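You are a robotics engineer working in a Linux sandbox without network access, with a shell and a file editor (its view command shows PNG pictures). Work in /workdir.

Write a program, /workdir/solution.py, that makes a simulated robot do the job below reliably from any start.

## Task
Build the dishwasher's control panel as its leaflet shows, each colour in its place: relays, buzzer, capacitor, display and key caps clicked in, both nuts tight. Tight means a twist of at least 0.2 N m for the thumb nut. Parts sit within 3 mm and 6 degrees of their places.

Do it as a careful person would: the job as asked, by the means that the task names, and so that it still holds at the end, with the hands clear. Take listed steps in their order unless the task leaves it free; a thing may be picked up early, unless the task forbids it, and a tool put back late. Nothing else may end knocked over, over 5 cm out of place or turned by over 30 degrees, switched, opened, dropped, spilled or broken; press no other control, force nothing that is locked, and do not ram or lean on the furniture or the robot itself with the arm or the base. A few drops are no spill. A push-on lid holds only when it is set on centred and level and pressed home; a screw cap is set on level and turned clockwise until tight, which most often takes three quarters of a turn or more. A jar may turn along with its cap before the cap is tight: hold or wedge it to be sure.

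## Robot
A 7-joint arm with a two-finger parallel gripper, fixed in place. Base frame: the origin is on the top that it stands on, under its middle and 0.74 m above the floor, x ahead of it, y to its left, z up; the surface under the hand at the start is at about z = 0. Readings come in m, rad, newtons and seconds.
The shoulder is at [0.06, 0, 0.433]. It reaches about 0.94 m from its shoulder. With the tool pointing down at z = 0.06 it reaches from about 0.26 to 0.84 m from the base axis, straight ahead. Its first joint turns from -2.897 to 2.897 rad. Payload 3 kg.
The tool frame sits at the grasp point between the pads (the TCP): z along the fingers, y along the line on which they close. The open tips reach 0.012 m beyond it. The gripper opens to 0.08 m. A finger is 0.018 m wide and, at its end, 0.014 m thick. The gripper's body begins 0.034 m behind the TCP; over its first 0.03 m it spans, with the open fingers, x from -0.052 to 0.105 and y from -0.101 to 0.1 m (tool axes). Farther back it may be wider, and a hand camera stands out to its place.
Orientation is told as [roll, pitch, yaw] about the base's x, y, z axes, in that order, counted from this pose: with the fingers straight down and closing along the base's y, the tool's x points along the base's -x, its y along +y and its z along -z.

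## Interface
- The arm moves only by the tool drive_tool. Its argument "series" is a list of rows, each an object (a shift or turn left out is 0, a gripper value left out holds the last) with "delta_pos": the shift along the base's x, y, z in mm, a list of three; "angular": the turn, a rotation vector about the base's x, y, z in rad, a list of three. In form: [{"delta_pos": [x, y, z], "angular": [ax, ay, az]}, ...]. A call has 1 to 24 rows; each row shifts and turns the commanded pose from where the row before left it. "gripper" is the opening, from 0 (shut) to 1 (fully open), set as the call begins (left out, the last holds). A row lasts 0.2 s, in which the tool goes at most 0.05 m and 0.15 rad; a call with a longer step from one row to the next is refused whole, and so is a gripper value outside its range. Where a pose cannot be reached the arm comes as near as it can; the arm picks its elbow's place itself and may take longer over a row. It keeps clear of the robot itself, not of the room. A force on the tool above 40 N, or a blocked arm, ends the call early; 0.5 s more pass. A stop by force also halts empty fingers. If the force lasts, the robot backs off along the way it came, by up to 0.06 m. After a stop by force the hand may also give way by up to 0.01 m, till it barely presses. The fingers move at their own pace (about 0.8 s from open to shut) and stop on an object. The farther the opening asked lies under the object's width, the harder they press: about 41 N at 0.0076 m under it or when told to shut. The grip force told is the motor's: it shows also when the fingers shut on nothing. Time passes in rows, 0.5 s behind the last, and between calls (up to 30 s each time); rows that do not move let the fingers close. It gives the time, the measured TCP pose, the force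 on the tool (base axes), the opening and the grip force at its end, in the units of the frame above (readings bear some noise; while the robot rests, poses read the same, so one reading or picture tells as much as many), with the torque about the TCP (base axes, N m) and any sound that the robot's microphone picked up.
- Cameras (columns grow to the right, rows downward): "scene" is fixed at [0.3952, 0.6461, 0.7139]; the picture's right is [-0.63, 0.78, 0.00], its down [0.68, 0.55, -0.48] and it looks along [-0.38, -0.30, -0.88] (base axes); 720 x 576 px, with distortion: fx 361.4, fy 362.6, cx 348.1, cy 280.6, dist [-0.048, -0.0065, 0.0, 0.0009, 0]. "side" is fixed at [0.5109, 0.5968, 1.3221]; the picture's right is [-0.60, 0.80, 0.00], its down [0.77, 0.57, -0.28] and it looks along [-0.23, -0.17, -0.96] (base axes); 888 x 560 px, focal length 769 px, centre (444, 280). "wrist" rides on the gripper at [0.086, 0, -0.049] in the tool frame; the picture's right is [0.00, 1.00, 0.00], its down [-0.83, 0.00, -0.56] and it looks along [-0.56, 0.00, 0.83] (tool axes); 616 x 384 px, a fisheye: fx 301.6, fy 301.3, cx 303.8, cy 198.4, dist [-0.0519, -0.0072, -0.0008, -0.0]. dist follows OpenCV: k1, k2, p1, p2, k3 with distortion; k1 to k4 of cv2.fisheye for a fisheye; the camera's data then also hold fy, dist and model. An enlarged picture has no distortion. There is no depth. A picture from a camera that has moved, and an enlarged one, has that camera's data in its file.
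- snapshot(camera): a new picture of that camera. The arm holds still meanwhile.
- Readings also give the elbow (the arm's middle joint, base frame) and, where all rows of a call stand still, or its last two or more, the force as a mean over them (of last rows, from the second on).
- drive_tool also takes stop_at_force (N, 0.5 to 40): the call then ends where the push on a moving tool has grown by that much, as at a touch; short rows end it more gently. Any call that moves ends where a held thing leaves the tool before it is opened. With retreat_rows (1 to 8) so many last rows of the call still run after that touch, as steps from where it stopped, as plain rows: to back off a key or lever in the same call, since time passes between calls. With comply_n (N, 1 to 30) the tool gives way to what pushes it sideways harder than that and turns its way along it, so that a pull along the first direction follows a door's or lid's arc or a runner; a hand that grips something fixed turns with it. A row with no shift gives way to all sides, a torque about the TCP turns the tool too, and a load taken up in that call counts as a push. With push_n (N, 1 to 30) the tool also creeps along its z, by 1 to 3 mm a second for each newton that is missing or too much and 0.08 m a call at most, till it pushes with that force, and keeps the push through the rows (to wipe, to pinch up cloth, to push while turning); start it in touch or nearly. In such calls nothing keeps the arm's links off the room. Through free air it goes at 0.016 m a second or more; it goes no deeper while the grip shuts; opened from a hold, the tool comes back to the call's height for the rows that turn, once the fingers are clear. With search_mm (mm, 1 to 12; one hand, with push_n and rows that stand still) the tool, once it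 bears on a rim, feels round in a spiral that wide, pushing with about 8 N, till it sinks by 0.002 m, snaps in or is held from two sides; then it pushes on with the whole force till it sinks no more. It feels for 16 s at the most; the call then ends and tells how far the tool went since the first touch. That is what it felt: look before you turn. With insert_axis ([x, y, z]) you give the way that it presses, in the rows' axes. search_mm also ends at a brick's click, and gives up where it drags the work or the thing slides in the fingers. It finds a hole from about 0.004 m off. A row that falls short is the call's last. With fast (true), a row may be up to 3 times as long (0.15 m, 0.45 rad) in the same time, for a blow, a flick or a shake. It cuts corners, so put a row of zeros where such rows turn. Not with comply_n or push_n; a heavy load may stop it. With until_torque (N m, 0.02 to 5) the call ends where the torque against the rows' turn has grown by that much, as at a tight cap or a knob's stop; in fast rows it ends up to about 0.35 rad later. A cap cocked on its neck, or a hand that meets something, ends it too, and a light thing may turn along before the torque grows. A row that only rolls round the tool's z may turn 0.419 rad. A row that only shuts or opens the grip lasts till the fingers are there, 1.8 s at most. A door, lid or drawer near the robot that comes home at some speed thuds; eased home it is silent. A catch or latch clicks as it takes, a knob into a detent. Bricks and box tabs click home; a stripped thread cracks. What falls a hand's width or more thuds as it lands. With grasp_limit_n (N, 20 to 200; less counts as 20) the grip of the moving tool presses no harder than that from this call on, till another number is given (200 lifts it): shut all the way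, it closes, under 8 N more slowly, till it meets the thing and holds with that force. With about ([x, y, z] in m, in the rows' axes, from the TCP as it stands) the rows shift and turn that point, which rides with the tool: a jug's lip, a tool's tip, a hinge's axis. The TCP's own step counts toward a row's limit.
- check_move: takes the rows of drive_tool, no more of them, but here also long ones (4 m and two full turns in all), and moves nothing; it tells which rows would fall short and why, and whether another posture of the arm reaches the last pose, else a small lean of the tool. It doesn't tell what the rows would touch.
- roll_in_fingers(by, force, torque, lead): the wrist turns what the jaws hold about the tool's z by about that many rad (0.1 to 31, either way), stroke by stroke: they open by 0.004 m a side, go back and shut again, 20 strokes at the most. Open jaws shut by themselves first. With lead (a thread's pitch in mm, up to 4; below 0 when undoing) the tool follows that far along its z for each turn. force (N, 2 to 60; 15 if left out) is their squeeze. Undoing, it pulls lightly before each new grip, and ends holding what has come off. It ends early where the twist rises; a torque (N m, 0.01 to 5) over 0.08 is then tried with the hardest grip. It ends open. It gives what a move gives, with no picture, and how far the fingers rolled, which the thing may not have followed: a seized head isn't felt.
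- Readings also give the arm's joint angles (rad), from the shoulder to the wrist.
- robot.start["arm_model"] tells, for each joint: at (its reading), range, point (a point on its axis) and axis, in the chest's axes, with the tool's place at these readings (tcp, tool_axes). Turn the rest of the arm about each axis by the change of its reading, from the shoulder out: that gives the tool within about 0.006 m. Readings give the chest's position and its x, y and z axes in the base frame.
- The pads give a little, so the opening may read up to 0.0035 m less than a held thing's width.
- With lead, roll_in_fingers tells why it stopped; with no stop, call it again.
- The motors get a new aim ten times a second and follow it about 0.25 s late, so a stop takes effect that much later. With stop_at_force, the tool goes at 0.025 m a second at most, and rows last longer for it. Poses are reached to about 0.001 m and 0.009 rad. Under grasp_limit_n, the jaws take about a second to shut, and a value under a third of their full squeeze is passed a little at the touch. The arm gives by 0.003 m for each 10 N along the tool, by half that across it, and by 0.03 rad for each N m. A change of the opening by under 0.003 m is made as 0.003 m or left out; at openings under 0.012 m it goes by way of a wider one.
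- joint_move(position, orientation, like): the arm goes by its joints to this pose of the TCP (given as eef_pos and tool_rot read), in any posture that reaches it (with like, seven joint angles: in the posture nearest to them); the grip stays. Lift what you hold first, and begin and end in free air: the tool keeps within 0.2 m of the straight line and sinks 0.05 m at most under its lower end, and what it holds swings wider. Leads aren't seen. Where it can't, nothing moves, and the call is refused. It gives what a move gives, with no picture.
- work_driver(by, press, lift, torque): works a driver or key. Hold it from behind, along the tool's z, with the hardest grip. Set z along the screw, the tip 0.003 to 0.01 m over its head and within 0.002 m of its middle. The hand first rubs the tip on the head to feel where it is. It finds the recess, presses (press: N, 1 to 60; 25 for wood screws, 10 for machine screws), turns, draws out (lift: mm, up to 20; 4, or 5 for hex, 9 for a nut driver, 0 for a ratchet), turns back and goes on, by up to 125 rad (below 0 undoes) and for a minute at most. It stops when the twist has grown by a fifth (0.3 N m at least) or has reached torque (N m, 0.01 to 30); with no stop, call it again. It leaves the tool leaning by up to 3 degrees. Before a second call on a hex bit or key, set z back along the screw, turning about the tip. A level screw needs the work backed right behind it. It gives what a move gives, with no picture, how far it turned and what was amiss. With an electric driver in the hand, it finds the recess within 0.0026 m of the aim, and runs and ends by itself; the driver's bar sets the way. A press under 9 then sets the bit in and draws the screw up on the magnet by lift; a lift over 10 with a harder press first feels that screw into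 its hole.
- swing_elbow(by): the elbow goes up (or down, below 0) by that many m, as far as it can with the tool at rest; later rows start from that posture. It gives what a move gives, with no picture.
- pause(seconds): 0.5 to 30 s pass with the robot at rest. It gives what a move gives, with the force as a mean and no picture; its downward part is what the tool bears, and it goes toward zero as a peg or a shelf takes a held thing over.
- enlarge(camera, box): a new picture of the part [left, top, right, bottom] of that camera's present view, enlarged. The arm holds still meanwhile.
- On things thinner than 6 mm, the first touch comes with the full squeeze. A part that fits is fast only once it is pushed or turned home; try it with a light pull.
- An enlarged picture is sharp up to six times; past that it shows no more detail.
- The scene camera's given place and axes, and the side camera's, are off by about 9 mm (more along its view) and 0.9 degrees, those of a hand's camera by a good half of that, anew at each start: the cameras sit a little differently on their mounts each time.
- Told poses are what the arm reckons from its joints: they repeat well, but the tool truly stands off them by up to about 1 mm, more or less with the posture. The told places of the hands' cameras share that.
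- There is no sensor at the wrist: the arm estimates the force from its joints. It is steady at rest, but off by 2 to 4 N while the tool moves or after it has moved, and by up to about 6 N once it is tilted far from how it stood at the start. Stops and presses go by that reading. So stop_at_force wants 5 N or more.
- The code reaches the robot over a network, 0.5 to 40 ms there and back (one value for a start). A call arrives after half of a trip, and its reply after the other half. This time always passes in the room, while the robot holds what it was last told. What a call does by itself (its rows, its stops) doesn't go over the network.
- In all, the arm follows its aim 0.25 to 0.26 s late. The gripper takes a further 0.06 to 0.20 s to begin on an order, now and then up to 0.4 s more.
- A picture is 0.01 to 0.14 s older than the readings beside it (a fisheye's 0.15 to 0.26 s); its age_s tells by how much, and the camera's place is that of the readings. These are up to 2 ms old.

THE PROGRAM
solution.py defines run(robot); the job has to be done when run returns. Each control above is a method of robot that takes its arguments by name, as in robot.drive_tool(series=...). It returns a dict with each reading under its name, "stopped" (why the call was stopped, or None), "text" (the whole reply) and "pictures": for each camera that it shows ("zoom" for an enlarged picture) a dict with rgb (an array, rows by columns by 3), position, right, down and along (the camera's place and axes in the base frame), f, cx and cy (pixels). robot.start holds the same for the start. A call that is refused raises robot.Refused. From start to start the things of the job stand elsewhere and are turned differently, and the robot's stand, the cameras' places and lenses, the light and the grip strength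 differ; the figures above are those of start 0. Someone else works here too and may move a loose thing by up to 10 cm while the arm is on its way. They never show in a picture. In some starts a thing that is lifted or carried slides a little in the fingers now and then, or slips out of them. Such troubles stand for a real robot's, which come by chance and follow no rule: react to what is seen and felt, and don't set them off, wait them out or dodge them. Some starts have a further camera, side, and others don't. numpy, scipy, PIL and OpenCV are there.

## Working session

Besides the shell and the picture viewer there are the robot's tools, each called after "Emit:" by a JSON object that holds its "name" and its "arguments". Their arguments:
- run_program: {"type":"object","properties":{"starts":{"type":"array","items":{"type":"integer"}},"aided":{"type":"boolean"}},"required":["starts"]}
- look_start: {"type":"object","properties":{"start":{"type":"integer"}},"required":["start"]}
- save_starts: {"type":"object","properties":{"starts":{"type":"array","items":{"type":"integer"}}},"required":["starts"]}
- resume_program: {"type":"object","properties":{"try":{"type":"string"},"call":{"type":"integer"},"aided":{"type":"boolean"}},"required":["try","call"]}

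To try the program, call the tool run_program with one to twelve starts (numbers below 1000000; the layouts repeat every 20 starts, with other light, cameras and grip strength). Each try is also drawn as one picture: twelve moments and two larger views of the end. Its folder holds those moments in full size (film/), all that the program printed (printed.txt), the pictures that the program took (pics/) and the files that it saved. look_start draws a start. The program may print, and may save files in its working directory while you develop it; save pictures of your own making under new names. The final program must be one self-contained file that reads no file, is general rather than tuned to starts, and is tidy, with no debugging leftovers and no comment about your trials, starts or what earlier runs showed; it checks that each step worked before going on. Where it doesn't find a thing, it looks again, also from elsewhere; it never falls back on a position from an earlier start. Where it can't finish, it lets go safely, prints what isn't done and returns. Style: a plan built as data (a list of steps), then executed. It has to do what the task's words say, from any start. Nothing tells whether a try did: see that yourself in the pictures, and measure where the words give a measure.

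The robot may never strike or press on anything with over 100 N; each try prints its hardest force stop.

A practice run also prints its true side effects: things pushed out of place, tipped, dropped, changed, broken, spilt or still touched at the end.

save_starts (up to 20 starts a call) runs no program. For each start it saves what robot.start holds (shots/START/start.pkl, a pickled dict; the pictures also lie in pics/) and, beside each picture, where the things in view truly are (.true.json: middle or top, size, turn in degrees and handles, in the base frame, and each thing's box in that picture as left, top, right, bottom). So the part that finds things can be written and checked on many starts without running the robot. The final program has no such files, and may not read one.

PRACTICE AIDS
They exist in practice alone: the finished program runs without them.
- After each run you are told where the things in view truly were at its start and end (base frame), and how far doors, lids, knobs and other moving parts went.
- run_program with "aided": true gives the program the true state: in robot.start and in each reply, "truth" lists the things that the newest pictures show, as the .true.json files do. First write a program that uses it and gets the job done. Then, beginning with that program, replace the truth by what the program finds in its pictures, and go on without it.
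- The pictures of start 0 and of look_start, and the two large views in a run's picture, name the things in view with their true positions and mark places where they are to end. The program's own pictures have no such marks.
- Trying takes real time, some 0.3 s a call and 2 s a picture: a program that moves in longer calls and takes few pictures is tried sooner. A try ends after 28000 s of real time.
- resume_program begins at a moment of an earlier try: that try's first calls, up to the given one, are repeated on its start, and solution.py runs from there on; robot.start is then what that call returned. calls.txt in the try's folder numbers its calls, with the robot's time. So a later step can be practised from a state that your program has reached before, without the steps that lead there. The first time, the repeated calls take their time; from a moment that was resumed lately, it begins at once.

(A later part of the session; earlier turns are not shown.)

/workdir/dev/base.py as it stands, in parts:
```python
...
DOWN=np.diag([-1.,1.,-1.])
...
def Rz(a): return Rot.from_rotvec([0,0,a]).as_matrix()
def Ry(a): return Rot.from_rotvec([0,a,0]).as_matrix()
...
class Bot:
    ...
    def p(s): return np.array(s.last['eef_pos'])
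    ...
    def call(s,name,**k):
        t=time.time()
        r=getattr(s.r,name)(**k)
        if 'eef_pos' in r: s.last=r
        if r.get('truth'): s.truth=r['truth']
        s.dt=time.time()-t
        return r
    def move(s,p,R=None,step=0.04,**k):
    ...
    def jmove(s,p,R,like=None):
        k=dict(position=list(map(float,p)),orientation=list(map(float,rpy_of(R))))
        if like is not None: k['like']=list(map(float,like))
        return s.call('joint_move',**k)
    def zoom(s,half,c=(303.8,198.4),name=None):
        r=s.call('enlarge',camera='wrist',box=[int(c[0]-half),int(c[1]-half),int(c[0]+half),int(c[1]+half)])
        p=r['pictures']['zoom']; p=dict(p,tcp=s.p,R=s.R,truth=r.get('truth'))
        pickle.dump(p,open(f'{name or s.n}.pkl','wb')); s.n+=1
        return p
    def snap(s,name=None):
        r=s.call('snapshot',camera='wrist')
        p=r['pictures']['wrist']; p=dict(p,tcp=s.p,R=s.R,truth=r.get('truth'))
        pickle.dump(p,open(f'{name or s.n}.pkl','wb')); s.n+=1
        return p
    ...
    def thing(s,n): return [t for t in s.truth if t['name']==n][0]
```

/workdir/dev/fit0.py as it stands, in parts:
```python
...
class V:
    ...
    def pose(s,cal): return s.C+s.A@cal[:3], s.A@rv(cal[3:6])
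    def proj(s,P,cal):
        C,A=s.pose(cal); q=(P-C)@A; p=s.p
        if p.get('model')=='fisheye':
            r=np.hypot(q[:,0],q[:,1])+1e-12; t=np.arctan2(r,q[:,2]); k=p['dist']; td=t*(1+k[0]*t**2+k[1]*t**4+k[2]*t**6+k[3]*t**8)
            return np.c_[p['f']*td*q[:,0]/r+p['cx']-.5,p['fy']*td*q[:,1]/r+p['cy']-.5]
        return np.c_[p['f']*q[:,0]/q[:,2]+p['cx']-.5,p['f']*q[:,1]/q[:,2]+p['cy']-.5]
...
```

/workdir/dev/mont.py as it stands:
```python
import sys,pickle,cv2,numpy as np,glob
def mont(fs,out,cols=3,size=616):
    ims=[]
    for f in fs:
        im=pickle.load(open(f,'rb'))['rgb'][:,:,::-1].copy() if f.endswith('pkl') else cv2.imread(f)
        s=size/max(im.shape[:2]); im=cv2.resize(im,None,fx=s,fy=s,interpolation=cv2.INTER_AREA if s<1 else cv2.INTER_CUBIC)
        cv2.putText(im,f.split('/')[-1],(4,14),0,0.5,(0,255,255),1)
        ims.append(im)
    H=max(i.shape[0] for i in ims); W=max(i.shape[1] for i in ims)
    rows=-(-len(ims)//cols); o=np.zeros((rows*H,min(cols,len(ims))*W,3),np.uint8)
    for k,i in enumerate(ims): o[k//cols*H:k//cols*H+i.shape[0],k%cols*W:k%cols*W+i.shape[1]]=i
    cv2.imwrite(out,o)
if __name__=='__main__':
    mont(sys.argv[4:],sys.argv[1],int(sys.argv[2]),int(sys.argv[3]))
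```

View /workdir/pics/m1.png

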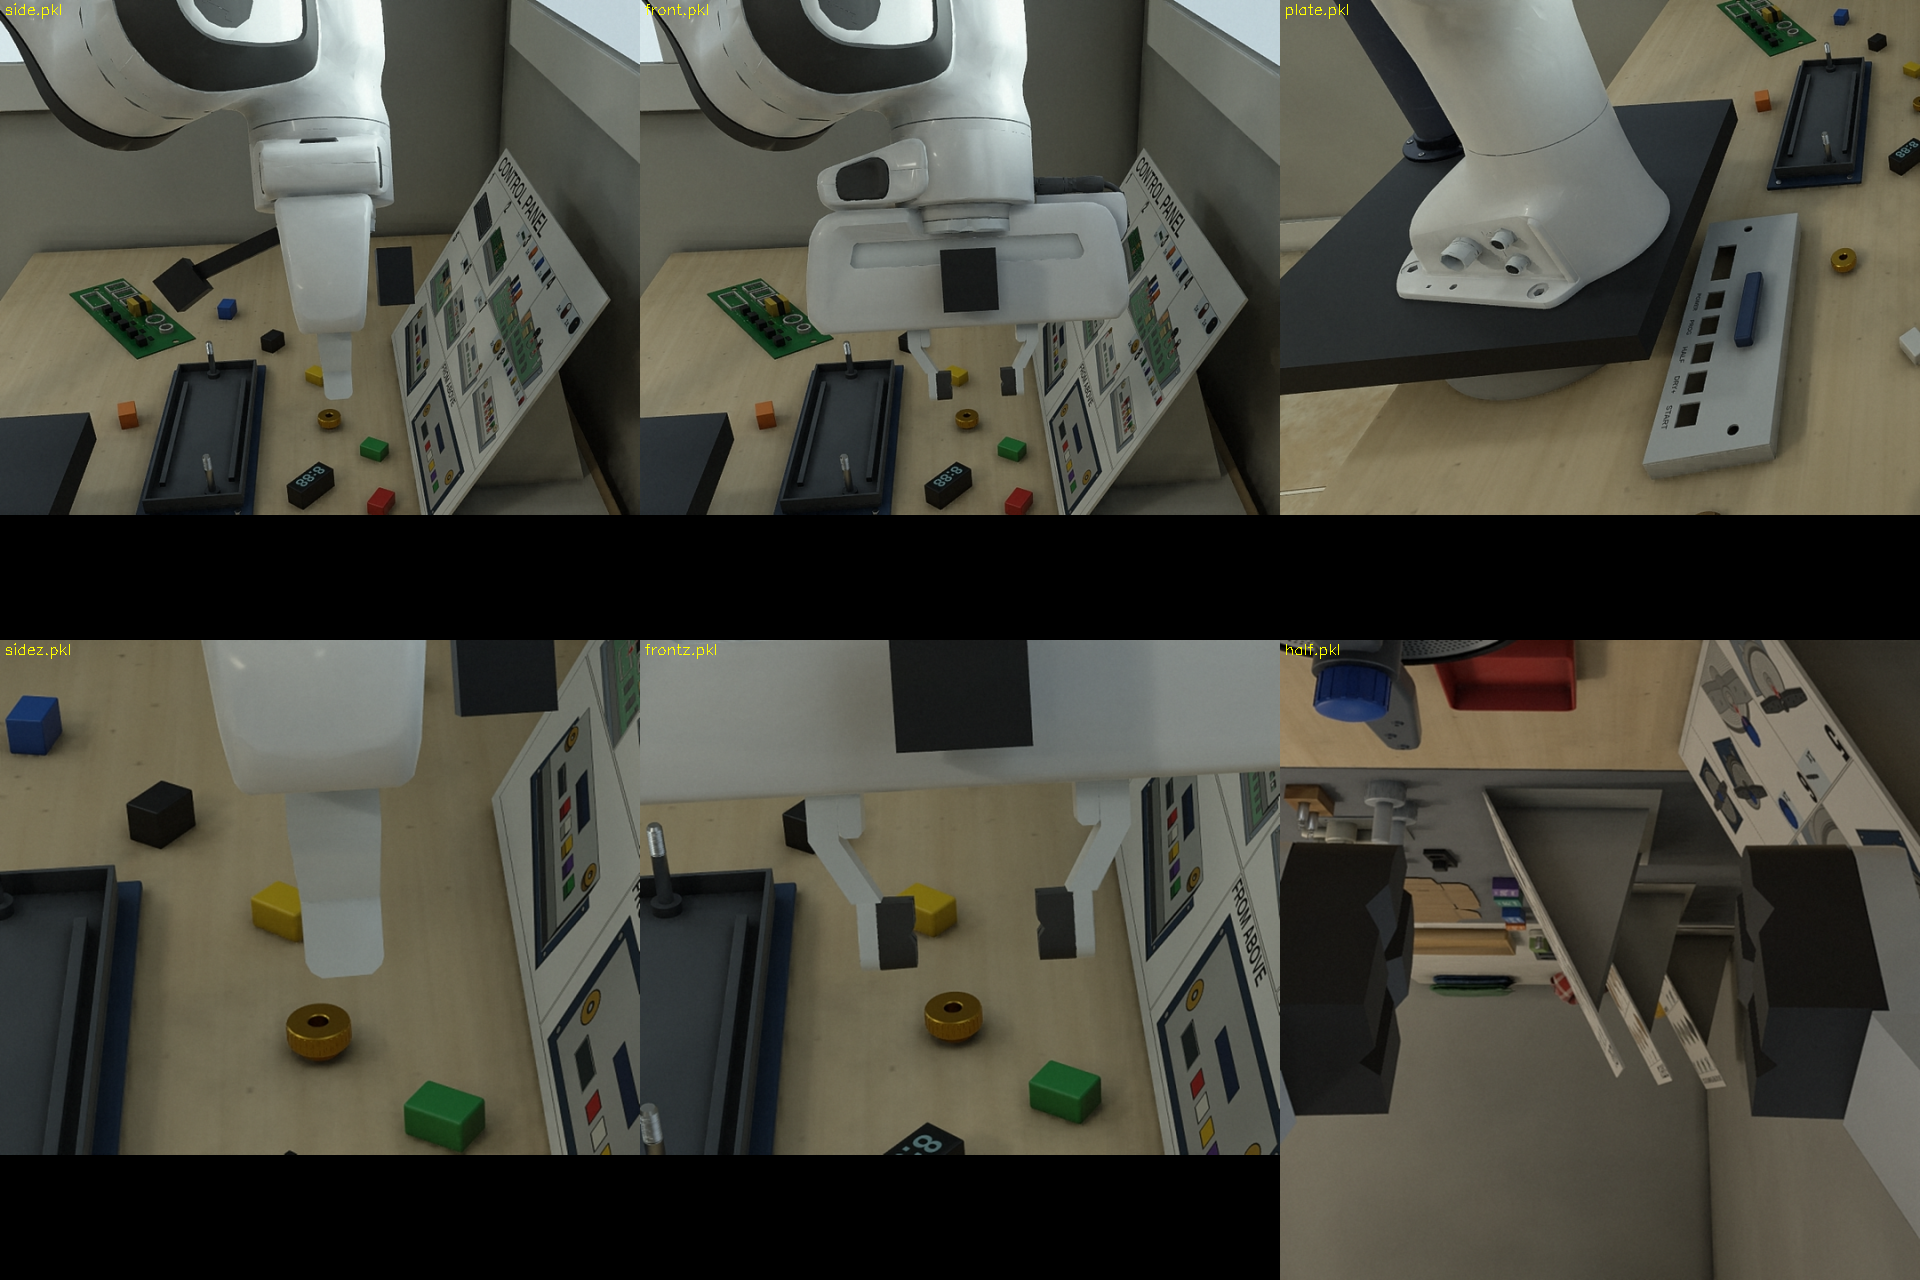

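```bash
cd /workdir
cat > solution.py <<'E'
import sys,os; sys.path.insert(0,'/workdir/dev')
from base import *
def run(robot):
    b=Bot(robot)
    b.move([0.25,0.38,0.15],DOWN)
    def Rc():
        return b.last['tool_rot']
    for ax,st in ((0,0.3),(1,0.3),(2,0.3)):
        p0=b.p; cum=0; out=[]
        for d in [st]*10+[-st]*10:
            v=[0,0,0]; v[ax]=d; cum+=d
            b.call('drive_tool',series=[dict(delta_pos=v)])
            print(ax,'%.1f'%cum,np.round((b.p-p0)*1000,1),Rc(),b.last['joint angles'],b.last['ft_force'])
    for rows in ([dict(delta_pos=[-30,-330,0]),dict(delta_pos=[0,0,-110])],[dict(angular=[0,0,-3])],[dict(angular=[0,0,3]),dict(angular=[0,0,3])],[dict(delta_pos=[100,0,0])],[dict(delta_pos=[700,0,0]),dict(delta_pos=[-700,0,0])]):
        t=time.time(); r=robot.check_move(series=rows); print({k:v for k,v in r.items()},time.time()-t)
    r=b.jmove([0.4,0.0,0.25],Rz(1.5)@DOWN); print(r['text'],b.dt)
E
```

```text
(no output)
```

Emit:
{"name": "run_program", "arguments": {"starts": [0], "aided": true}}

```text
start 0: the program ran to its end; ended at 48 s after 67 calls; force stops 0; side effects: none; picture: runs/009_start0/film.png
truly, at the start (base frame, m): circuit board middle [0.071, 0.61, 0.012], turned -130.0 degrees; panel fascia middle [0.211, 0.058, 0.021], turned -90.0 degrees; black relay middle [0.324, 0.573, 0.011], turned 19.0 degrees; blue relay middle [0.275, 0.591, 0.011], turned 25.0 degrees; orange relay middle [0.231, 0.698, 0.011], turned -1.0 degrees; display module middle [0.338, 0.185, 0.012], turned -53.0 degrees; round buzzer middle [0.341, 0.497, 0.008], turned -146.0 degrees; brown capacitor middle [0.388, 0.663, 0.007], turned -128.0 degrees; red key cap middle [0.38, 0.121, 0.008], turned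 151.0 degrees; white key cap middle [0.392, 0.037, 0.008], turned -149.0 degrees; yellow key cap middle [0.41, 0.505, 0.008], turned -8.0 degrees; purple key cap middle [0.465, 0.072, 0.008], turned -154.0 degrees; green key cap middle [0.429, 0.248, 0.008], turned 176.0 degrees; thumb nut middle [0.363, 0.345, 0.008], turned 86.0 degrees; thumb nut middle [0.532, 0.105, 0.008], turned 177.0 degrees
truly, at the end (base frame, m): circuit board middle [0.071, 0.61, 0.012], turned -130.0 degrees; panel fascia middle [0.211, 0.058, 0.021], turned -90.0 degrees; black relay middle [0.324, 0.573, 0.011], turned 19.0 degrees; blue relay middle [0.275, 0.591, 0.011], turned 25.0 degrees; orange relay middle [0.231, 0.698, 0.011], turned -1.0 degrees; display module middle [0.338, 0.185, 0.012], turned -53.0 degrees; round buzzer middle [0.341, 0.497, 0.008], turned -146.0 degrees; brown capacitor middle [0.388, 0.663, 0.007], turned -128.0 degrees; red key cap middle [0.38, 0.121, 0.008], turned 151.0 degrees; white key cap middle [0.392, 0.037, 0.008], turned -149.0 degrees; yellow key cap middle [0.41, 0.505, 0.008], turned -8.0 degrees; purple key cap middle [0.465, 0.072, 0.008], turned -154.0 degrees; green key cap middle [0.429, 0.248, 0.008], turned 176.0 degrees; thumb nut middle [0.363, 0.345, 0.008], turned 86.0 degrees; thumb nut middle [0.532, 0.105, 0.008], turned 177.0 degrees; chipped impeller middle [0.203, -0.15, 0.011], turned -90.0 degrees
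, 0.1, 0.041], 'yaw': -90.0, 'tilt': 0, 'foot_top_z': [0.0, 0.041]}, {'name': 'black relay', 'centre': [0.324, 0.573, 0.011], 'size': [0.02, 0.028, 0.021], 'yaw': 19.0, 'tilt': 0, 'foot_top_z': [0.0, 0.021]}, {'name': 'blue relay', 'centre': [0.275, 0.591, 0.011], 'size': [0.02, 0.028, 0.021], 'yaw': 25.0, 'tilt': 0, 'foot_top_z': [0.0, 0.021]}, {'name': 'orange relay', 'centre': [0.231, 0.698, 0.011], 'size': [0.02, 0.028, 0.021], 'yaw': -1.0, 'tilt': 0, 'foot_top_z': [0.0, 0.021]}, {'name': 'display module', 'centre': [0.338, 0.185, 0.012], 'size': [0.05, 0.022, 0.024], 'yaw': -53.0, 'tilt': 0, 'foot_top_z': [0.0, 0.024]}, {'name': 'round buzzer', 'centre': [0.341, 0.497, 0.008], 'size': [0.022, 0.022, 0.016], 'yaw': -146.0, 'tilt': 0, 'foot_top_z': [0.0, 0.016]}, {'name': 'brown capacitor', 'centre': [0.388, 0.663, 0.007], 'size': [0.014, 0.014, 0.021], 'yaw': -128.0, 'tilt': 90, 'foot_top_z': [0.0, 0.014]}, {'name': 'red key cap', 'centre': [0.38, 0.121, 0.008], 'size': [0.02, 0.016, 0.028], 'yaw': 151.0, 'tilt': 90, 'foot_top_z': [0.0, 0.016]}, {'name': 'white key cap', 'centre': [0.392, 0.037, 0.008], 'size': [0.02, 0.016, 0.028], 'yaw': -149.0, 'tilt': 90, 'foot_top_z': [0.0, 0.016]}, {'name': 'yellow key cap', 'centre': [0.41, 0.505, 0.008], 'size': [0.02, 0.016, 0.028], 'yaw': -8.0, 'tilt': 90, 'foot_top_z': [0.0, 0.016]}, {'name': 'purple key cap', 'centre': [0.465, 0.072, 0.008], 'size': [0.02, 0.016, 0.028], 'yaw': -154.0, 'tilt': 90, 'foot_top_z': [0.0, 0.016]}, {'name': 'green key cap', 'centre': [0.429, 0.248, 0.008], 'size': [0.02, 0.016, 0.028], 'yaw': 176.0, 'tilt': 90, 'foot_top_z': [0.0, 0.016]}, {'name': 'thumb nut', 'centre': [0.363, 0.345, 0.008], 'size': [0.027, 0.027, 0.015], 'yaw': 86.0, 'tilt': 0, 'foot_top_z': [0.0, 0.015]}, {'name': 'thumb nut',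 'centre': [0.532, 0.105, 0.008], 'size': [0.027, 0.027, 0.015], 'yaw': 177.0, 'tilt': 0, 'foot_top_z': [0.0, 0.015]}, {'name': 'panel leaflet', 'centre': [0.572, 0.4, 0.133], 'size': [0.42, 0.193, 0.265], 'yaw': -90.0, 'tilt': 0, 'foot_top_z': [0.0, 0.265]}], 'pictures': {}} 0.26733922958374023
time_s: 47.9
eef_pos: [0.4004, 0.0001, 0.2497]
tool_rot: [0.0, -0.002, 1.501]
ft_force: [1.6, 0.0, -2.0]
wrist_torque: [-0.12, 0.27, -0.06]
finger_gap: 0.0801
grasp_force: 0.1
joint angles: [0.909, -0.429, -1.07, 2.871, -0.695, 0.604, -1.019]
elbow: [0.0581, -0.1201, 0.737]
chest position: [-0.0001, 0.0002, 0.4332]
chest axes: [[1.0, 0.0, 0.0], [0.0, 1.0, 0.0], [0.0, 0.0, 1.0]] 1.287095546722412
```

```bash
cd /workdir; head -60 runs/009_start0/printed.txt | sed 's/  */ /g' | awk 'NR<=30 || (NR>40 && NR<=52)'; sed -n 61,65p runs/009_start0/printed.txt | sed "s/'truth'.*//" | cut -c1-900
```

```text
0 0.3 [-0.2 0.1 0. ] [0.0, 0.0, 0.0] [1.583, 0.323, -0.382, 2.602, 0.469, 0.265, 0.764] [1.2, -0.5, 0.2]
0 0.6 [0.3 0.7 0.1] [0.0, 0.0, 0.0] [1.581, 0.325, -0.382, 2.599, 0.468, 0.267, 0.764] [1.6, -0.2, -0.6]
0 0.9 [0.3 0.7 0.1] [0.0, 0.0, 0.0] [1.581, 0.325, -0.382, 2.599, 0.468, 0.267, 0.764] [1.6, -0.4, -0.6]
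0 1.2 [0.9 0. 0.1] [0.0, 0.0, 0.0] [1.58, 0.325, -0.38, 2.601, 0.469, 0.265, 0.761] [1.1, -0.8, -0.8]
0 1.5 [0.9 0.1 0.2] [0.0, 0.0, 0.0] [1.58, 0.325, -0.382, 2.601, 0.469, 0.265, 0.761] [1.0, -0.9, -0.9]
0 1.8 [1.6 0.4 0.1] [0.0, 0.0, 0.0] [1.58, 0.326, -0.382, 2.599, 0.468, 0.267, 0.761] [0.4, -0.7, -0.8]
0 2.1 [1.4 0.5 0.2] [0.0, 0.0, 0.0] [1.58, 0.325, -0.382, 2.599, 0.468, 0.267, 0.761] [0.3, -1.0, -0.6]
0 2.4 [1.4 0.5 0.2] [0.0, 0.0, 0.0] [1.58, 0.325, -0.382, 2.599, 0.468, 0.267, 0.761] [0.3, -1.0, -0.6]
0 2.7 [2.9 0.5 0. ] [0.0, 0.0, 0.0] [1.576, 0.326, -0.382, 2.597, 0.469, 0.267, 0.757] [0.3, -0.6, -1.9]
0 3.0 [ 2.9 0.5 -0.1] [0.0, 0.0, 0.0] [1.576, 0.326, -0.382, 2.597, 0.468, 0.267, 0.757] [0.1, -0.5, -1.9]
0 2.7 [2.9 0.5 0. ] [0.0, 0.0, 0.0] [1.576, 0.326, -0.382, 2.597, 0.468, 0.267, 0.757] [0.2, -0.4, -1.8]
0 2.4 [2.9 0.5 0. ] [0.0, 0.0, 0.0] [1.576, 0.326, -0.382, 2.597, 0.468, 0.267, 0.757] [0.2, -0.5, -1.9]
0 2.1 [1.4 0.8 0.1] [0.0, 0.0, 0.0] [1.58, 0.325, -0.38, 2.599, 0.468, 0.267, 0.761] [1.6, -0.2, -0.5]
0 1.8 [1.4 0.8 0.1] [0.0, 0.0, 0.0] [1.578, 0.325, -0.38, 2.599, 0.468, 0.267, 0.761] [1.6, -0.3, -0.5]
0 1.5 [1.4 0.8 0.1] [0.0, 0.0, 0.0] [1.58, 0.325, -0.38, 2.599, 0.468, 0.267, 0.761] [1.7, -0.3, -0.4]
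0 1.2 [1.4 0.8 0.1] [0.0, 0.0, 0.0] [1.578, 0.325, -0.38, 2.599, 0.468, 0.267, 0.761] [1.6, -0.2, -0.6]
0 0.9 [ 0.5 -0.1 0. ] [0.0, 0.0, 0.0] [1.58, 0.325, -0.38, 2.602, 0.469, 0.265, 0.763] [0.8, -1.9, -1.6]
0 0.6 [ 0.5 -0.1 0. ] [0.0, 0.0, 0.0] [1.58, 0.325, -0.38, 2.602, 0.469, 0.265, 0.763] [0.8, -2.0, -1.7]
0 0.3 [ 0. 0.8 -0.2] [0.0, 0.0, 0.0] [1.581, 0.325, -0.38, 2.601, 0.468, 0.265, 0.764] [0.5, -2.6, -3.1]
0 -0.0 [ 0.1 0.8 -0.1] [0.0, 0.0, 0.0] [1.581, 0.325, -0.38, 2.601, 0.468, 0.265, 0.764] [0.4, -2.4, -3.1]
1 0.3 [-0.1 0. 0. ] [0.0, 0.0, 0.0] [1.581, 0.325, -0.38, 2.601, 0.468, 0.265, 0.764] [0.5, -2.4, -3.0]
1 0.6 [0. 0. 0.] [0.0, 0.0, 0.0] [1.581, 0.325, -0.38, 2.601, 0.468, 0.265, 0.764] [0.4, -2.4, -3.1]
1 0.9 [-0.7 0.5 0.1] [0.0, 0.0, 0.0] [1.583, 0.325, -0.38, 2.599, 0.468, 0.265, 0.766] [0.6, -2.2, -2.1]
1 1.2 [-0.5 0.4 0.2] [0.0, 0.0, 0.0] [1.581, 0.325, -0.38, 2.601, 0.468, 0.265, 0.766] [0.6, -2.0, -2.0]
1 1.5 [-0.5 0.4 0.2] [0.0, 0.0, 0.0] [1.581, 0.325, -0.38, 2.599, 0.468, 0.265, 0.766] [0.4, -2.1, -1.9]
1 1.8 [-0.3 2. -0.1] [0.0, 0.0, 0.0] [1.583, 0.328, -0.38, 2.595, 0.468, 0.269, 0.768] [0.6, -0.8, -2.2]
1 2.1 [-0.3 1.9 -0.1] [0.0, 0.0, 0.0] [1.583, 0.326, -0.38, 2.595, 0.468, 0.269, 0.768] [0.5, -0.8, -2.2]
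1 2.4 [-0.2 2. 0. ] [0.0, 0.0, 0.0] [1.583, 0.326, -0.38, 2.595, 0.468, 0.269, 0.768] [0.5, -0.7, -2.2]
1 2.7 [-0.2 2. 0. ] [0.0, 0.0, 0.0] [1.583, 0.326, -0.38, 2.595, 0.468, 0.269, 0.768] [0.4, -0.8, -2.2]
1 3.0 [-1. 2.7 0. ] [0.0, 0.0, 0.0] [1.585, 0.328, -0.38, 2.594, 0.466, 0.269, 0.77] [1.4, -0.6, -3.3]
2 0.3 [-0.5 -0.4 0.4] [0.0, 0.0, 0.0] [1.581, 0.323, -0.38, 2.602, 0.466, 0.265, 0.766] [2.0, -1.0, -0.7]
2 0.6 [-0.5 -0.3 0.4] [0.0, 0.0, 0.0] [1.581, 0.323, -0.38, 2.602, 0.466, 0.265, 0.766] [1.7, -0.9, -0.3]
2 0.9 [-0.4 -0.5 1.5] [0.0, 0.0, 0.0] [1.583, 0.319, -0.384, 2.604, 0.463, 0.267, 0.77] [0.7, -1.0, 0.5]
2 1.2 [-0.5 -0.5 1.4] [0.0, 0.0, 0.0] [1.583, 0.319, -0.384, 2.604, 0.463, 0.267, 0.77] [0.8, -0.9, 0.5]
2 1.5 [-0.5 -0.5 1.4] [0.0, 0.0, 0.0] [1.583, 0.319, -0.384, 2.604, 0.463, 0.267, 0.77] [0.8, -1.0, 0.5]
2 1.8 [-0.5 -0.4 2.4] [0.0, 0.0, 0.0] [1.587, 0.316, -0.387, 2.604, 0.459, 0.269, 0.771] [1.2, -1.1, -0.2]
2 2.1 [-0.6 -0.4 2.4] [0.0, 0.0, 0.0] [1.587, 0.316, -0.387, 2.604, 0.459, 0.269, 0.771] [1.2, -1.3, -0.3]
2 2.4 [-0.6 -0.4 2.4] [0.0, 0.0, 0.0] [1.587, 0.316, -0.387, 2.604, 0.459, 0.269, 0.771] [1.2, -1.2, -0.2]
2 2.7 [-0.4 -0.5 3.2] [0.0, 0.0, 0.0] [1.588, 0.314, -0.391, 2.606, 0.454, 0.271, 0.775] [0.4, -0.7, -0.1]
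2 3.0 [-0.5 -0.5 3. ] [0.0, 0.0, 0.0] [1.588, 0.314, -0.391, 2.606, 0.454, 0.271, 0.775] [0.5, -0.7, 0.0]
2 2.7 [-0.5 -0.5 3.1] [0.0, 0.0, 0.0] [1.588, 0.314, -0.391, 2.606, 0.454, 0.271, 0.775] [0.3, -0.8, -0.1]
2 2.4 [-0.5 -0.5 3.1] [0.0, 0.0, 0.0] [1.588, 0.314, -0.391, 2.606, 0.454, 0.271, 0.775] [0.4, -0.7, -0.2]
{'stopped': None, 'text': 'would fall short: row 1, 2 (row 1: joint 4 at its end (1 is at the shoulder); short by 0.095 m and 0.0 rad; no clear posture reaches the last pose from here; it does with the tool turned by [-0.367, 0.367, 0.0] rad about the base axes)', 'would fall short': 'row 1, 2 (row 1: joint 4 at its end (1 is at the shoulder); short by 0.095 m and 0.0 rad; no clear posture reaches the last pose from here; it does with the tool turned by [-0.367, 0.367, 0.0] rad about the base axes)', 
{'stopped': None, 'text': "would fall short: row 1 (row 1: the arm would meet the robot's body; short by 0.0 m and 1.222 rad; another posture of the arm reaches the last pose)", 'would fall short': "row 1 (row 1: the arm would meet the robot's body; short by 0.0 m and 1.222 rad; another posture of the arm reaches the last pose)", 
{'stopped': None, 'text': 'would fall short: row 2 (row 2: joint 7 at its end (1 is at the shoulder); short by 0.002 m and 0.314 rad; another posture of the arm reaches the last pose)', 'would fall short': 'row 2 (row 2: joint 7 at its end (1 is at the shoulder); short by 0.002 m and 0.314 rad; another posture of the arm reaches the last pose)', 
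{'stopped': None, 'text': 'every row is in reach', 'every row is in reach': '', 
{'stopped': None, 'text': 'would fall short: row 1, 2 (row 1: the arm is stretched; short by 0.183 m and 0.0 rad; another posture of the arm reaches the last pose)', 'would fall short': 'row 1, 2 (row 1: the arm is stretched; short by 0.183 m and 0.0 rad; another posture of the arm reaches the last pose)', 
```

```bash
cd /workdir
cat >> dev/base.py <<'E'
def brief(r):
    skip=('time_s','tool_rot','joint','elbow','chest')
    return ' | '.join(l for l in r['text'].split('\n') if not l.startswith(skip))
def fine(b,p,R,tol=0.00025,n=5):
    b.move(p,R); log=[]
    for k in range(n):
        e=np.array(p)-b.p; w=Rot.from_matrix(R@b.R.T).as_rotvec(); log.append((np.round(e*1000,1).tolist(),round(float(np.linalg.norm(w))*1000)))
        if np.linalg.norm(e[:2])<tol and abs(e[2])<0.001 and np.linalg.norm(w)<0.003: break
        b.call('drive_tool',series=[dict(delta_pos=list(e*1000+[0,0,3]),angular=list(w)),dict(delta_pos=[0,0,-3]),dict(delta_pos=[0,0,0])])
    print('fine',log)
def pick(b,p,yaw,w,tilt=0):
    R=Rz(yaw)@Ry(tilt)@DOWN; p=np.array(p)
    b.move([b.p[0],b.p[1],0.12]); b.move([p[0],p[1],0.12],R,gripper=min(1,(w+0.016)/0.08)); b.move(p+[0,0,0.03],R); fine(b,p,R,0.0005)
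    print('close',brief(b.call('drive_tool',series=[dict(delta_pos=[0,0,0])]*5,gripper=0.0)))
    print('lift',brief(b.move([p[0],p[1],0.12],step=0.02)))
def drop(b,w):
    b.call('drive_tool',series=[dict(delta_pos=[0,0,0])]*4,gripper=min(1,(w+0.008)/0.08)); b.move([b.p[0],b.p[1],0.12])
H0=np.array([0.24214,0.40041,0]); HY=np.radians(-89.53)
def HP(x,y,z): return H0+Rz(HY)@np.array([x,y,z])/1000
E
cat > solution.py <<'E'
import sys,os; sys.path.insert(0,'/workdir/dev')
from base import *
def run(robot):
    b=Bot(robot)
    by=np.radians(-130.08); p=np.array([.07111,.61042,0])+Rz(by)@[.004,.017,.0215]
    pick(b,p,by+np.pi,0.028); b.snap('inb'); b.zoom(130,name='inbz')
    R=Rz(HY+np.pi)@DOWN
    b.move(HP(4,17,120),R); fine(b,HP(4,17,21.5+68),R)
    print(brief(b.call('drive_tool',series=[dict(delta_pos=[0,0,-4])]*14,stop_at_force=8)),b.dt)
    drop(b,0.028); b.zoom(130,name='b_in')
    for nm,x,off in (('black relay',-94,0),('blue relay',-64,0.8),('orange relay',-34,1.5)):
        t=b.thing(nm); yaw=np.radians(t['yaw']); 
        pick(b,[t['centre'][0],t['centre'][1],0.022],yaw,0.028); b.zoom(60,(303,323),name=nm[:3])
        b.move(HP(x,21,120),R); fine(b,HP(x,21+off,22+20.5+8),R)
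        print(nm,HP(x,21,22+20.5),brief(b.call('drive_tool',series=[dict(delta_pos=[0,0,-2])]*9,stop_at_force=8)),b.dt)
        print(brief(b.call('drive_tool',series=[dict(delta_pos=[0,0,0])]*2,push_n=25,search_mm=3)),b.dt)
        drop(b,0.028)
    b.zoom(100,name='r_in')
E
```

```text
(no output)
```

Emit:
{"name": "run_program", "arguments": {"starts": [0], "aided": true}}

```text
start 0: the program ran to its end; ended at 147 s after 90 calls; force stops 5, the hardest at 82 N; side effects: none; picture: runs/010_start0/film.png
truly, at the start (base frame, m): circuit board middle [0.071, 0.61, 0.012], turned -130.0 degrees; panel fascia middle [0.211, 0.058, 0.021], turned -90.0 degrees; black relay middle [0.324, 0.573, 0.011], turned 19.0 degrees; blue relay middle [0.275, 0.591, 0.011], turned 25.0 degrees; orange relay middle [0.231, 0.698, 0.011], turned -1.0 degrees; display module middle [0.338, 0.185, 0.012], turned -53.0 degrees; round buzzer middle [0.341, 0.497, 0.008], turned -146.0 degrees; brown capacitor middle [0.388, 0.663, 0.007], turned -128.0 degrees; red key cap middle [0.38, 0.121, 0.008], turned 151.0 degrees; white key cap middle [0.392, 0.037, 0.008], turned -149.0 degrees; yellow key cap middle [0.41, 0.505, 0.008], turned -8.0 degrees; purple key cap middle [0.465, 0.072, 0.008], turned -154.0 degrees; green key cap middle [0.429, 0.248, 0.008], turned 176.0 degrees; thumb nut middle [0.363, 0.345, 0.008], turned 86.0 degrees; thumb nut middle [0.532, 0.105, 0.008], turned 177.0 degrees
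truly, at the end (base frame, m): circuit board middle [0.182, 0.475, 0.053], turned -132.0 degrees; panel fascia middle [0.211, 0.058, 0.021], turned -90.0 degrees; black relay middle [0.257, 0.528, 0.084], turned 48.0 degrees; blue relay middle [0.273, 0.572, 0.011], turned 31.0 degrees; orange relay middle [0.231, 0.698, 0.011], turned -1.0 degrees; display module middle [0.338, 0.185, 0.012], turned -53.0 degrees; round buzzer middle [0.341, 0.497, 0.008], turned -146.0 degrees; brown capacitor middle [0.388, 0.663, 0.007], turned -128.0 degrees; red key cap middle [0.38, 0.121, 0.008], turned 151.0 degrees; white key cap middle [0.392, 0.037, 0.008], turned -149.0 degrees; yellow key cap middle [0.41, 0.505, 0.008], turned -8.0 degrees; purple key cap middle [0.465, 0.072, 0.008], turned -154.0 degrees; green key cap middle [0.429, 0.248, 0.008], turned 176.0 degrees; thumb nut middle [0.363, 0.345, 0.008], turned 86.0 degrees; thumb nut middle [0.532, 0.105, 0.008], turned 177.0 degrees; panel leaflet middle [0.572, 0.4, 0.133], turned -90.0 degrees
901, 0.1198] | ft_force: [1.9, -1.7, -0.6] | wrist_torque: [0.22, 0.3, -0.01] | finger_gap: 0.0271 | grasp_force: 41.0 | stops so far: 2, the hardest at 72 N
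STOP stopped in row 3: the held thing left the tool; the commanded pose is now the measured one
fine [([0.2, -0.5, 0.0], 5), ([0.0, 0.2, -0.2], 6), ([0.0, 0.4, 0.3], 3), ([-0.5, -0.7, -0.1], 7), ([-0.4, 0.4, -0.5], 4)]
blue relay [0.2626 0.4646 0.0425] eef_pos: [0.2625, 0.465, 0.0373] | ft_force: [1.7, 0.0, 0.2] | wrist_torque: [-0.03, 0.23, 0.12] | finger_gap: 0.0 | grasp_force: 32.3 | stops so far: 2, the hardest at 72 N | stopped in row 9: the force on the tool changed by as much as was asked; the commanded pose now lies on the row's line, as far along as the tool got 1.2152037620544434
eef_pos: [0.2623, 0.4645, 0.0327] | ft_force: [1.9, -0.7, 1.5] | mean force: [0.64, -2.4, 8.96] | wrist_torque: [-0.09, 0.07, 0.0] | finger_gap: 0.0 | grasp_force: 31.6 | the tool went since the first touch: [-0.0005, -0.0004, -0.0045] | stops so far: 2, the hardest at 72 N | stopped in row 2: it sank and bears again, or is held from two sides; the commanded pose is now the measured one 11.319597482681274
STOP stopped in row 1: the force on the tool passed its limit at 82 N (the readings are from after the stop); the commanded pose is now the measured one
fine [([0.4, 0.0, -13.7], 4), ([-0.3, -3.3, -13.6], 8), ([-0.4, -3.5, -13.7], 5), ([-0.6, -3.8, -13.5], 14), ([-0.7, -4.2, -13.6], 8)]
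close eef_pos: [0.2318, 0.7027, 0.0356] | ft_force: [0.6, -2.5, 25.1] | mean force: [0.51, -2.82, 25.24] | wrist_torque: [-0.13, 0.24, 0.07] | finger_gap: 0.0002 | grasp_force: 0.0 | stops so far: 5, the hardest at 82 N
lift eef_pos: [0.2299, 0.6933, 0.1047] | ft_force: [-0.9, -1.9, -2.2] | wrist_torque: [0.03, -0.05, 0.03] | finger_gap: 0.0 | grasp_force: 0.0 | stops so far: 5, the hardest at 82 N
fine [([-0.3, -0.3, -0.4], 3), ([0.6, 0.5, 0.1], 1), ([-0.2, -0.4, 0.2], 1), ([0.7, -0.0, 0.0], 1), ([-0.6, 0.1, -0.3], 7)]
orange relay [0.2629 0.4346 0.0425] eef_pos: [0.264, 0.4351, 0.0319] | ft_force: [0.4, -0.1, 0.8] | wrist_torque: [-0.04, 0.15, 0.06] | finger_gap: 0.0009 | grasp_force: 0.0 | stops so far: 5, the hardest at 82 N 1.1750919818878174
eef_pos: [0.263, 0.4315, 0.0302] | ft_force: [-2.5, 2.7, 4.8] | mean force: [0.54, -1.36, 7.1] | wrist_torque: [-0.22, 0.0, 0.19] | finger_gap: 0.0007 | grasp_force: 0.1 | the tool went since the first touch: [-0.0018, -0.0027, 0.0] | stops so far: 5, the hardest at 82 N 8.440327405929565
```

```bash
cd /workdir; R=runs/010_start0; head -22 $R/printed.txt | cut -c1-420; python3 dev/mont.py pics/m1.png 3 616 $R/inb.pkl $R/inbz.pkl $R/b_in.pkl $R/bla.pkl $R/blu.pkl $R/r_in.pkl
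```

```text
STOP stopped in row 1: the force on the tool passed its limit at 72 N (the readings are from after the stop); the commanded pose is now the measured one
fine [([0.2, 0.3, -5.4], 7), ([0.0, -1.3, -5.1], 12), ([0.1, -1.6, -5.2], 13), ([0.1, -1.7, -5.0], 15), ([0.6, -1.7, -5.3], 17)]
close eef_pos: [0.0814, 0.5985, 0.0268] | ft_force: [-0.9, -0.7, 11.5] | mean force: [-0.51, -1.6, 11.77] | wrist_torque: [0.01, 0.34, 0.26] | finger_gap: 0.0275 | grasp_force: 40.5 | stops so far: 2, the hardest at 72 N
lift eef_pos: [0.0821, 0.5943, 0.1141] | ft_force: [0.4, -2.1, -4.3] | wrist_torque: [0.13, -0.01, 0.0] | finger_gap: 0.0275 | grasp_force: 41.1 | stops so far: 2, the hardest at 72 N
fine [([-0.1, -0.5, 0.0], 10), ([-0.6, 1.1, -0.3], 7), ([0.7, -0.5, 0.3], 7), ([-0.7, -0.3, 0.1], 5), ([0.4, 0.1, -0.5], 5)]
eef_pos: [0.2592, 0.396, 0.0897] | ft_force: [-0.4, -4.9, 12.3] | wrist_torque: [0.14, 0.06, 0.0] | finger_gap: 0.0275 | grasp_force: 41.3 | stops so far: 2, the hardest at 72 N | stopped in row 2: the force on the tool changed by as much as was asked; the commanded pose now lies on the row's line, as far along as the tool got 0.7113380432128906
fine [([0.4, 0.0, 0.2], 10), ([0.1, 0.3, -0.1], 4), ([-0.5, -0.4, 0.1], 4), ([0.2, 0.6, -0.5], 8), ([-0.2, -0.4, 0.3], 6)]
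close eef_pos: [0.3242, 0.5732, 0.0219] | ft_force: [-0.3, 1.1, -0.7] | mean force: [-0.26, 1.08, -0.78] | wrist_torque: [-0.25, -0.05, 0.01] | finger_gap: 0.0271 | grasp_force: 41.2 | stops so far: 2, the hardest at 72 N
lift eef_pos: [0.3238, 0.5727, 0.1202] | ft_force: [1.6, -0.6, 0.1] | wrist_torque: [-0.1, 0.21, -0.07] | finger_gap: 0.0271 | grasp_force: 41.0 | stops so far: 2, the hardest at 72 N
fine [([-0.1, 0.1, 1.0], 8), ([0.4, 0.7, -1.0], 5), ([-0.2, -0.8, 1.1], 5), ([-0.0, 0.5, -0.5], 4), ([-0.5, -0.2, 0.1], 10)]
black relay [0.2624 0.4946 0.0425] eef_pos: [0.2628, 0.4942, 0.0464] | ft_force: [2.8, -2.2, 0.6] | wrist_torque: [0.13, 0.25, 0.17] | finger_gap: 0.0271 | grasp_force: 41.1 | stops so far: 2, the hardest at 72 N | stopped in row 4: the force on the tool changed by as much as was asked; the commanded pose now lies on the row's line, as far along as the tool got 1.2356605529785156
eef_pos: [0.2646, 0.494, 0.045] | ft_force: [0.0, -1.6, 1.0] | mean force: [0.52, -1.52, 8.14] | wrist_torque: [-0.05, -0.01, 0.16] | finger_gap: 0.0271 | grasp_force: 40.8 | the tool went since the first touch: [0.0018, -0.0005, -0.0013] | heard: snap | stops so far: 2, the hardest at 72 N | stopped in row 2: it sank and bears again, or is held from two sides; the commanded pose is now the measured one 6.53477501869
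fine [([0.1, 0.5, 0.3], 2), ([0.0, 0.2, 0.3], 2)]
close eef_pos: [0.2748, 0.5909, 0.0218] | ft_force: [0.2, 0.7, 0.4] | mean force: [0.11, 0.6, 0.43] | wrist_torque: [-0.09, 0.12, 0.18] | finger_gap: 0.0271 | grasp_force: 41.1 | stops so far: 2, the hardest at 72 N
lift eef_pos: [0.2741, 0.5901, 0.1198] | ft_force: [1.9, -1.7, -0.6] | wrist_torque: [0.22, 0.3, -0.01] | finger_gap: 0.0271 | grasp_force: 41.0 | stops so far: 2, the hardest at 72 N
STOP stopped in row 3: the held thing left the tool; the commanded pose is now the measured one
fine [([0.2, -0.5, 0.0], 5), ([0.0, 0.2, -0.2], 6), ([0.0, 0.4, 0.3], 3), ([-0.5, -0.7, -0.1], 7), ([-0.4, 0.4, -0.5], 4)]
blue relay [0.2626 0.4646 0.0425] eef_pos: [0.2625, 0.465, 0.0373] | ft_force: [1.7, 0.0, 0.2] | wrist_torque: [-0.03, 0.23, 0.12] | finger_gap: 0.0 | grasp_force: 32.3 | stops so far: 2, the hardest at 72 N | stopped in row 9: the force on the tool changed by as much as was asked; the commanded pose now lies on the row's line, as far along as the tool got 1.2152037620544434
eef_pos: [0.2623, 0.4645, 0.0327] | ft_force: [1.9, -0.7, 1.5] | mean force: [0.64, -2.4, 8.96] | wrist_torque: [-0.09, 0.07, 0.0] | finger_gap: 0.0 | grasp_force: 31.6 | the tool went since the first touch: [-0.0005, -0.0004, -0.0045] | stops so far: 2, the hardest at 72 N | stopped in row 2: it sank and bears again, or is held from two sides; the commanded pose is now the measured one 11.319597482681274
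STOP stopped in row 1: the force on the tool passed its limit at 82 N (the readings are from after the stop); the commanded pose is now the measured one
fine [([0.4, 0.0, -13.7], 4), ([-0.3, -3.3, -13.6], 8), ([-0.4, -3.5, -13.7], 5), ([-0.6, -3.8, -13.5], 14), ([-0.7, -4.2, -13.6], 8)]
close eef_pos: [0.2318, 0.7027, 0.0356] | ft_force: [0.6, -2.5, 25.1] | mean force: [0.51, -2.82, 25.24] | wrist_torque: [-0.13, 0.24, 0.07] | finger_gap: 0.0002 | grasp_force: 0.0 | stops so far: 5, the hardest at 82 N
```

View /workdir/pics/m1.png

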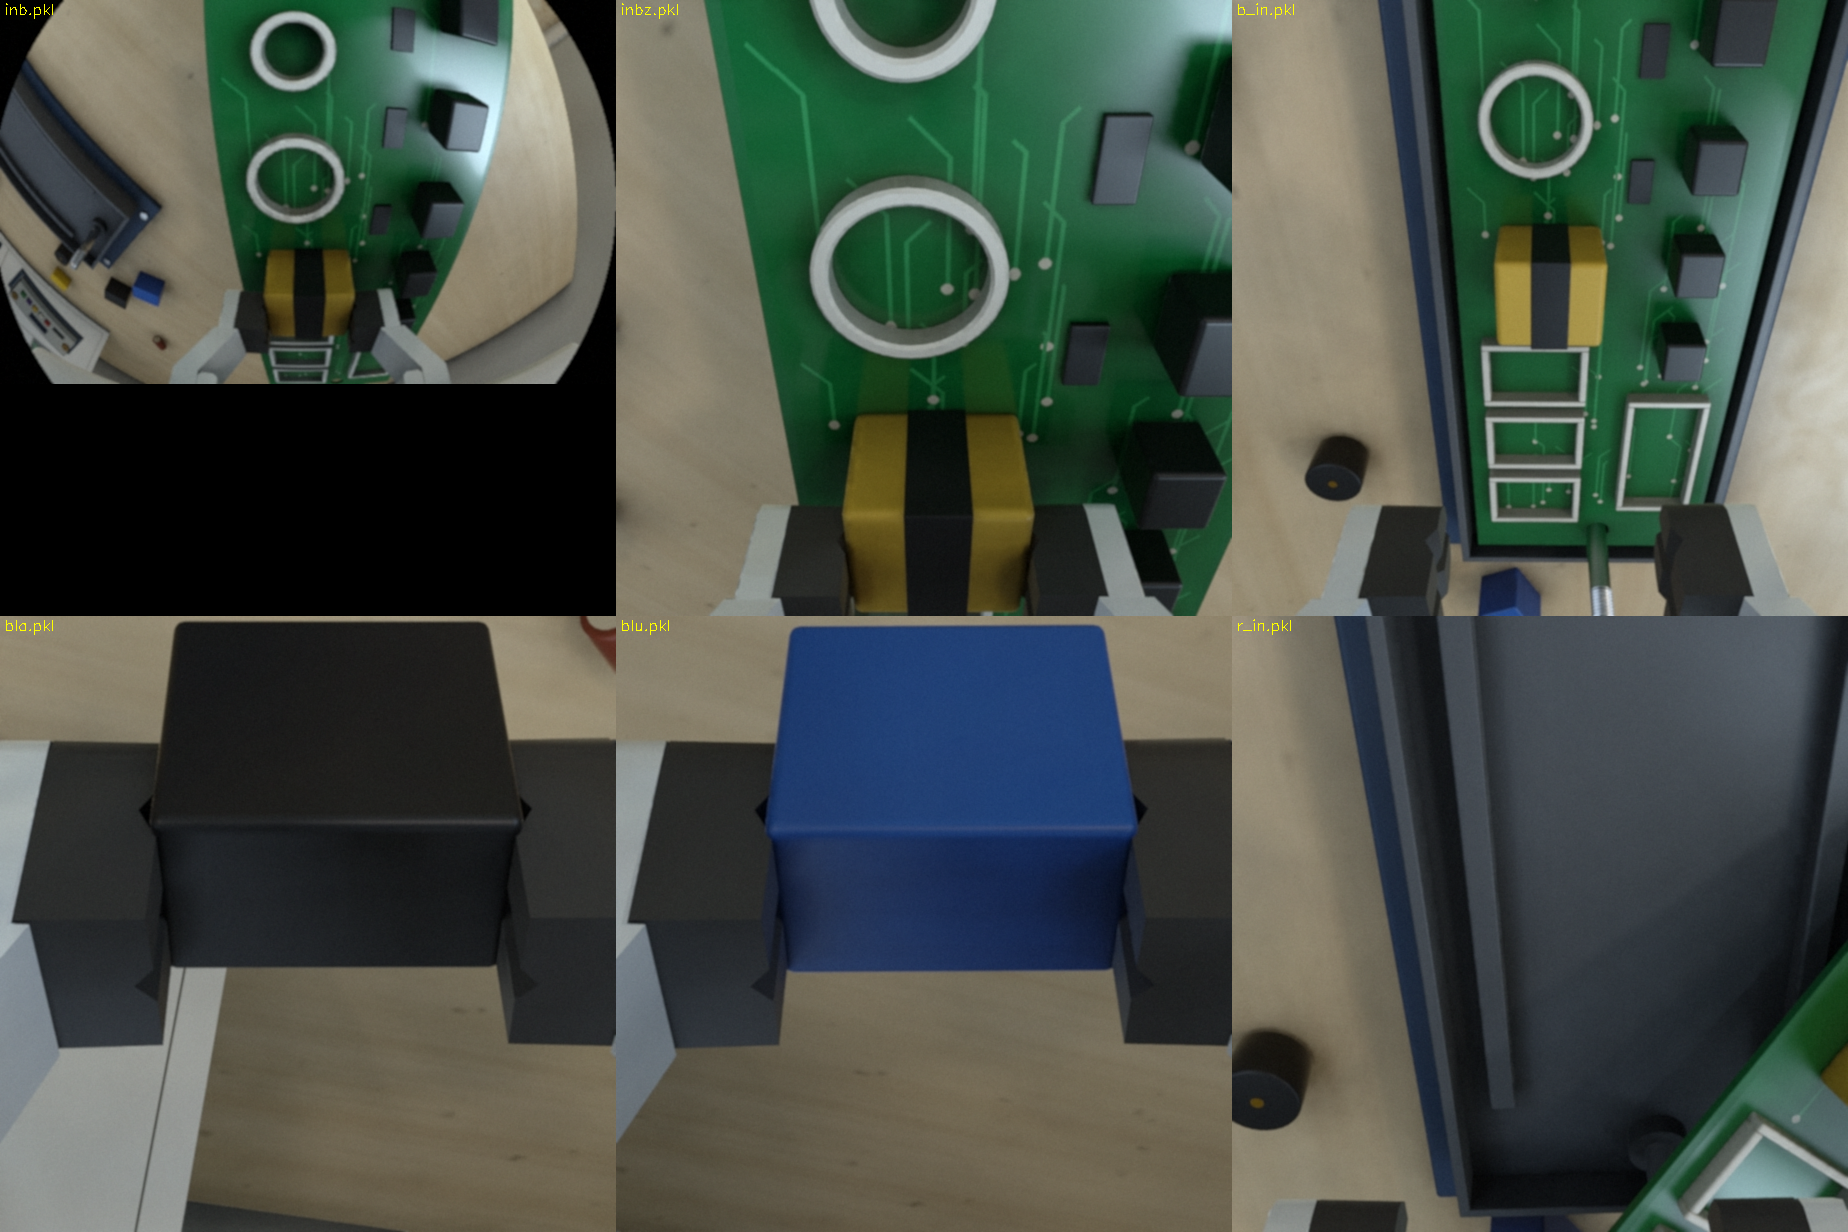

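```bash
cd /workdir
cat > dev/ortho0.py <<'E'
from fit0 import *
ims=[]
import sys
for i in map(int,sys.argv[1:]):
    d=pickle.load(open(f'/workdir/shots/{i}/start.pkl','rb'))
    xs=np.arange(0.75,-0.3,-0.0025); ys=np.arange(0.9,-0.8,-0.0025); X,Y=np.meshgrid(xs,ys,indexing='ij'); P=np.c_[X.ravel(),Y.ravel(),0*X.ravel()]
    v=V(d['pictures']['wrist']); uv=v.proj(P,np.zeros(6)).astype(np.float32).reshape(*X.shape,2)
    a=cv2.remap(v.p['rgb'],uv[...,0],uv[...,1],cv2.INTER_LINEAR)
    v=V(d['pictures']['scene']); uv=v.proj(P,np.zeros(6)).astype(np.float32).reshape(*X.shape,2)
    b=cv2.remap(v.p['rgb'],uv[...,0],uv[...,1],cv2.INTER_LINEAR)
    im=np.vstack([a,b])[:,:,::-1].copy()
    for o in (0,len(xs)):
        px=lambda x,y:(int((0.9-y)/.0025),int((0.75-x)/.0025)+o)
        cv2.rectangle(im,px(.15,.21),px(-.2,-.21),(0,0,255),1); cv2.circle(im,px(.06,0),int(.2/.0025),(0,255,255),1)
    cv2.putText(im,str(i),(5,20),0,.7,(0,255,0),2); ims.append(im)
cv2.imwrite('/workdir/pics/m1.png',np.hstack(ims))
E
cd dev; python3 ortho0.py 8 12 15
```

```text
(no output)
```

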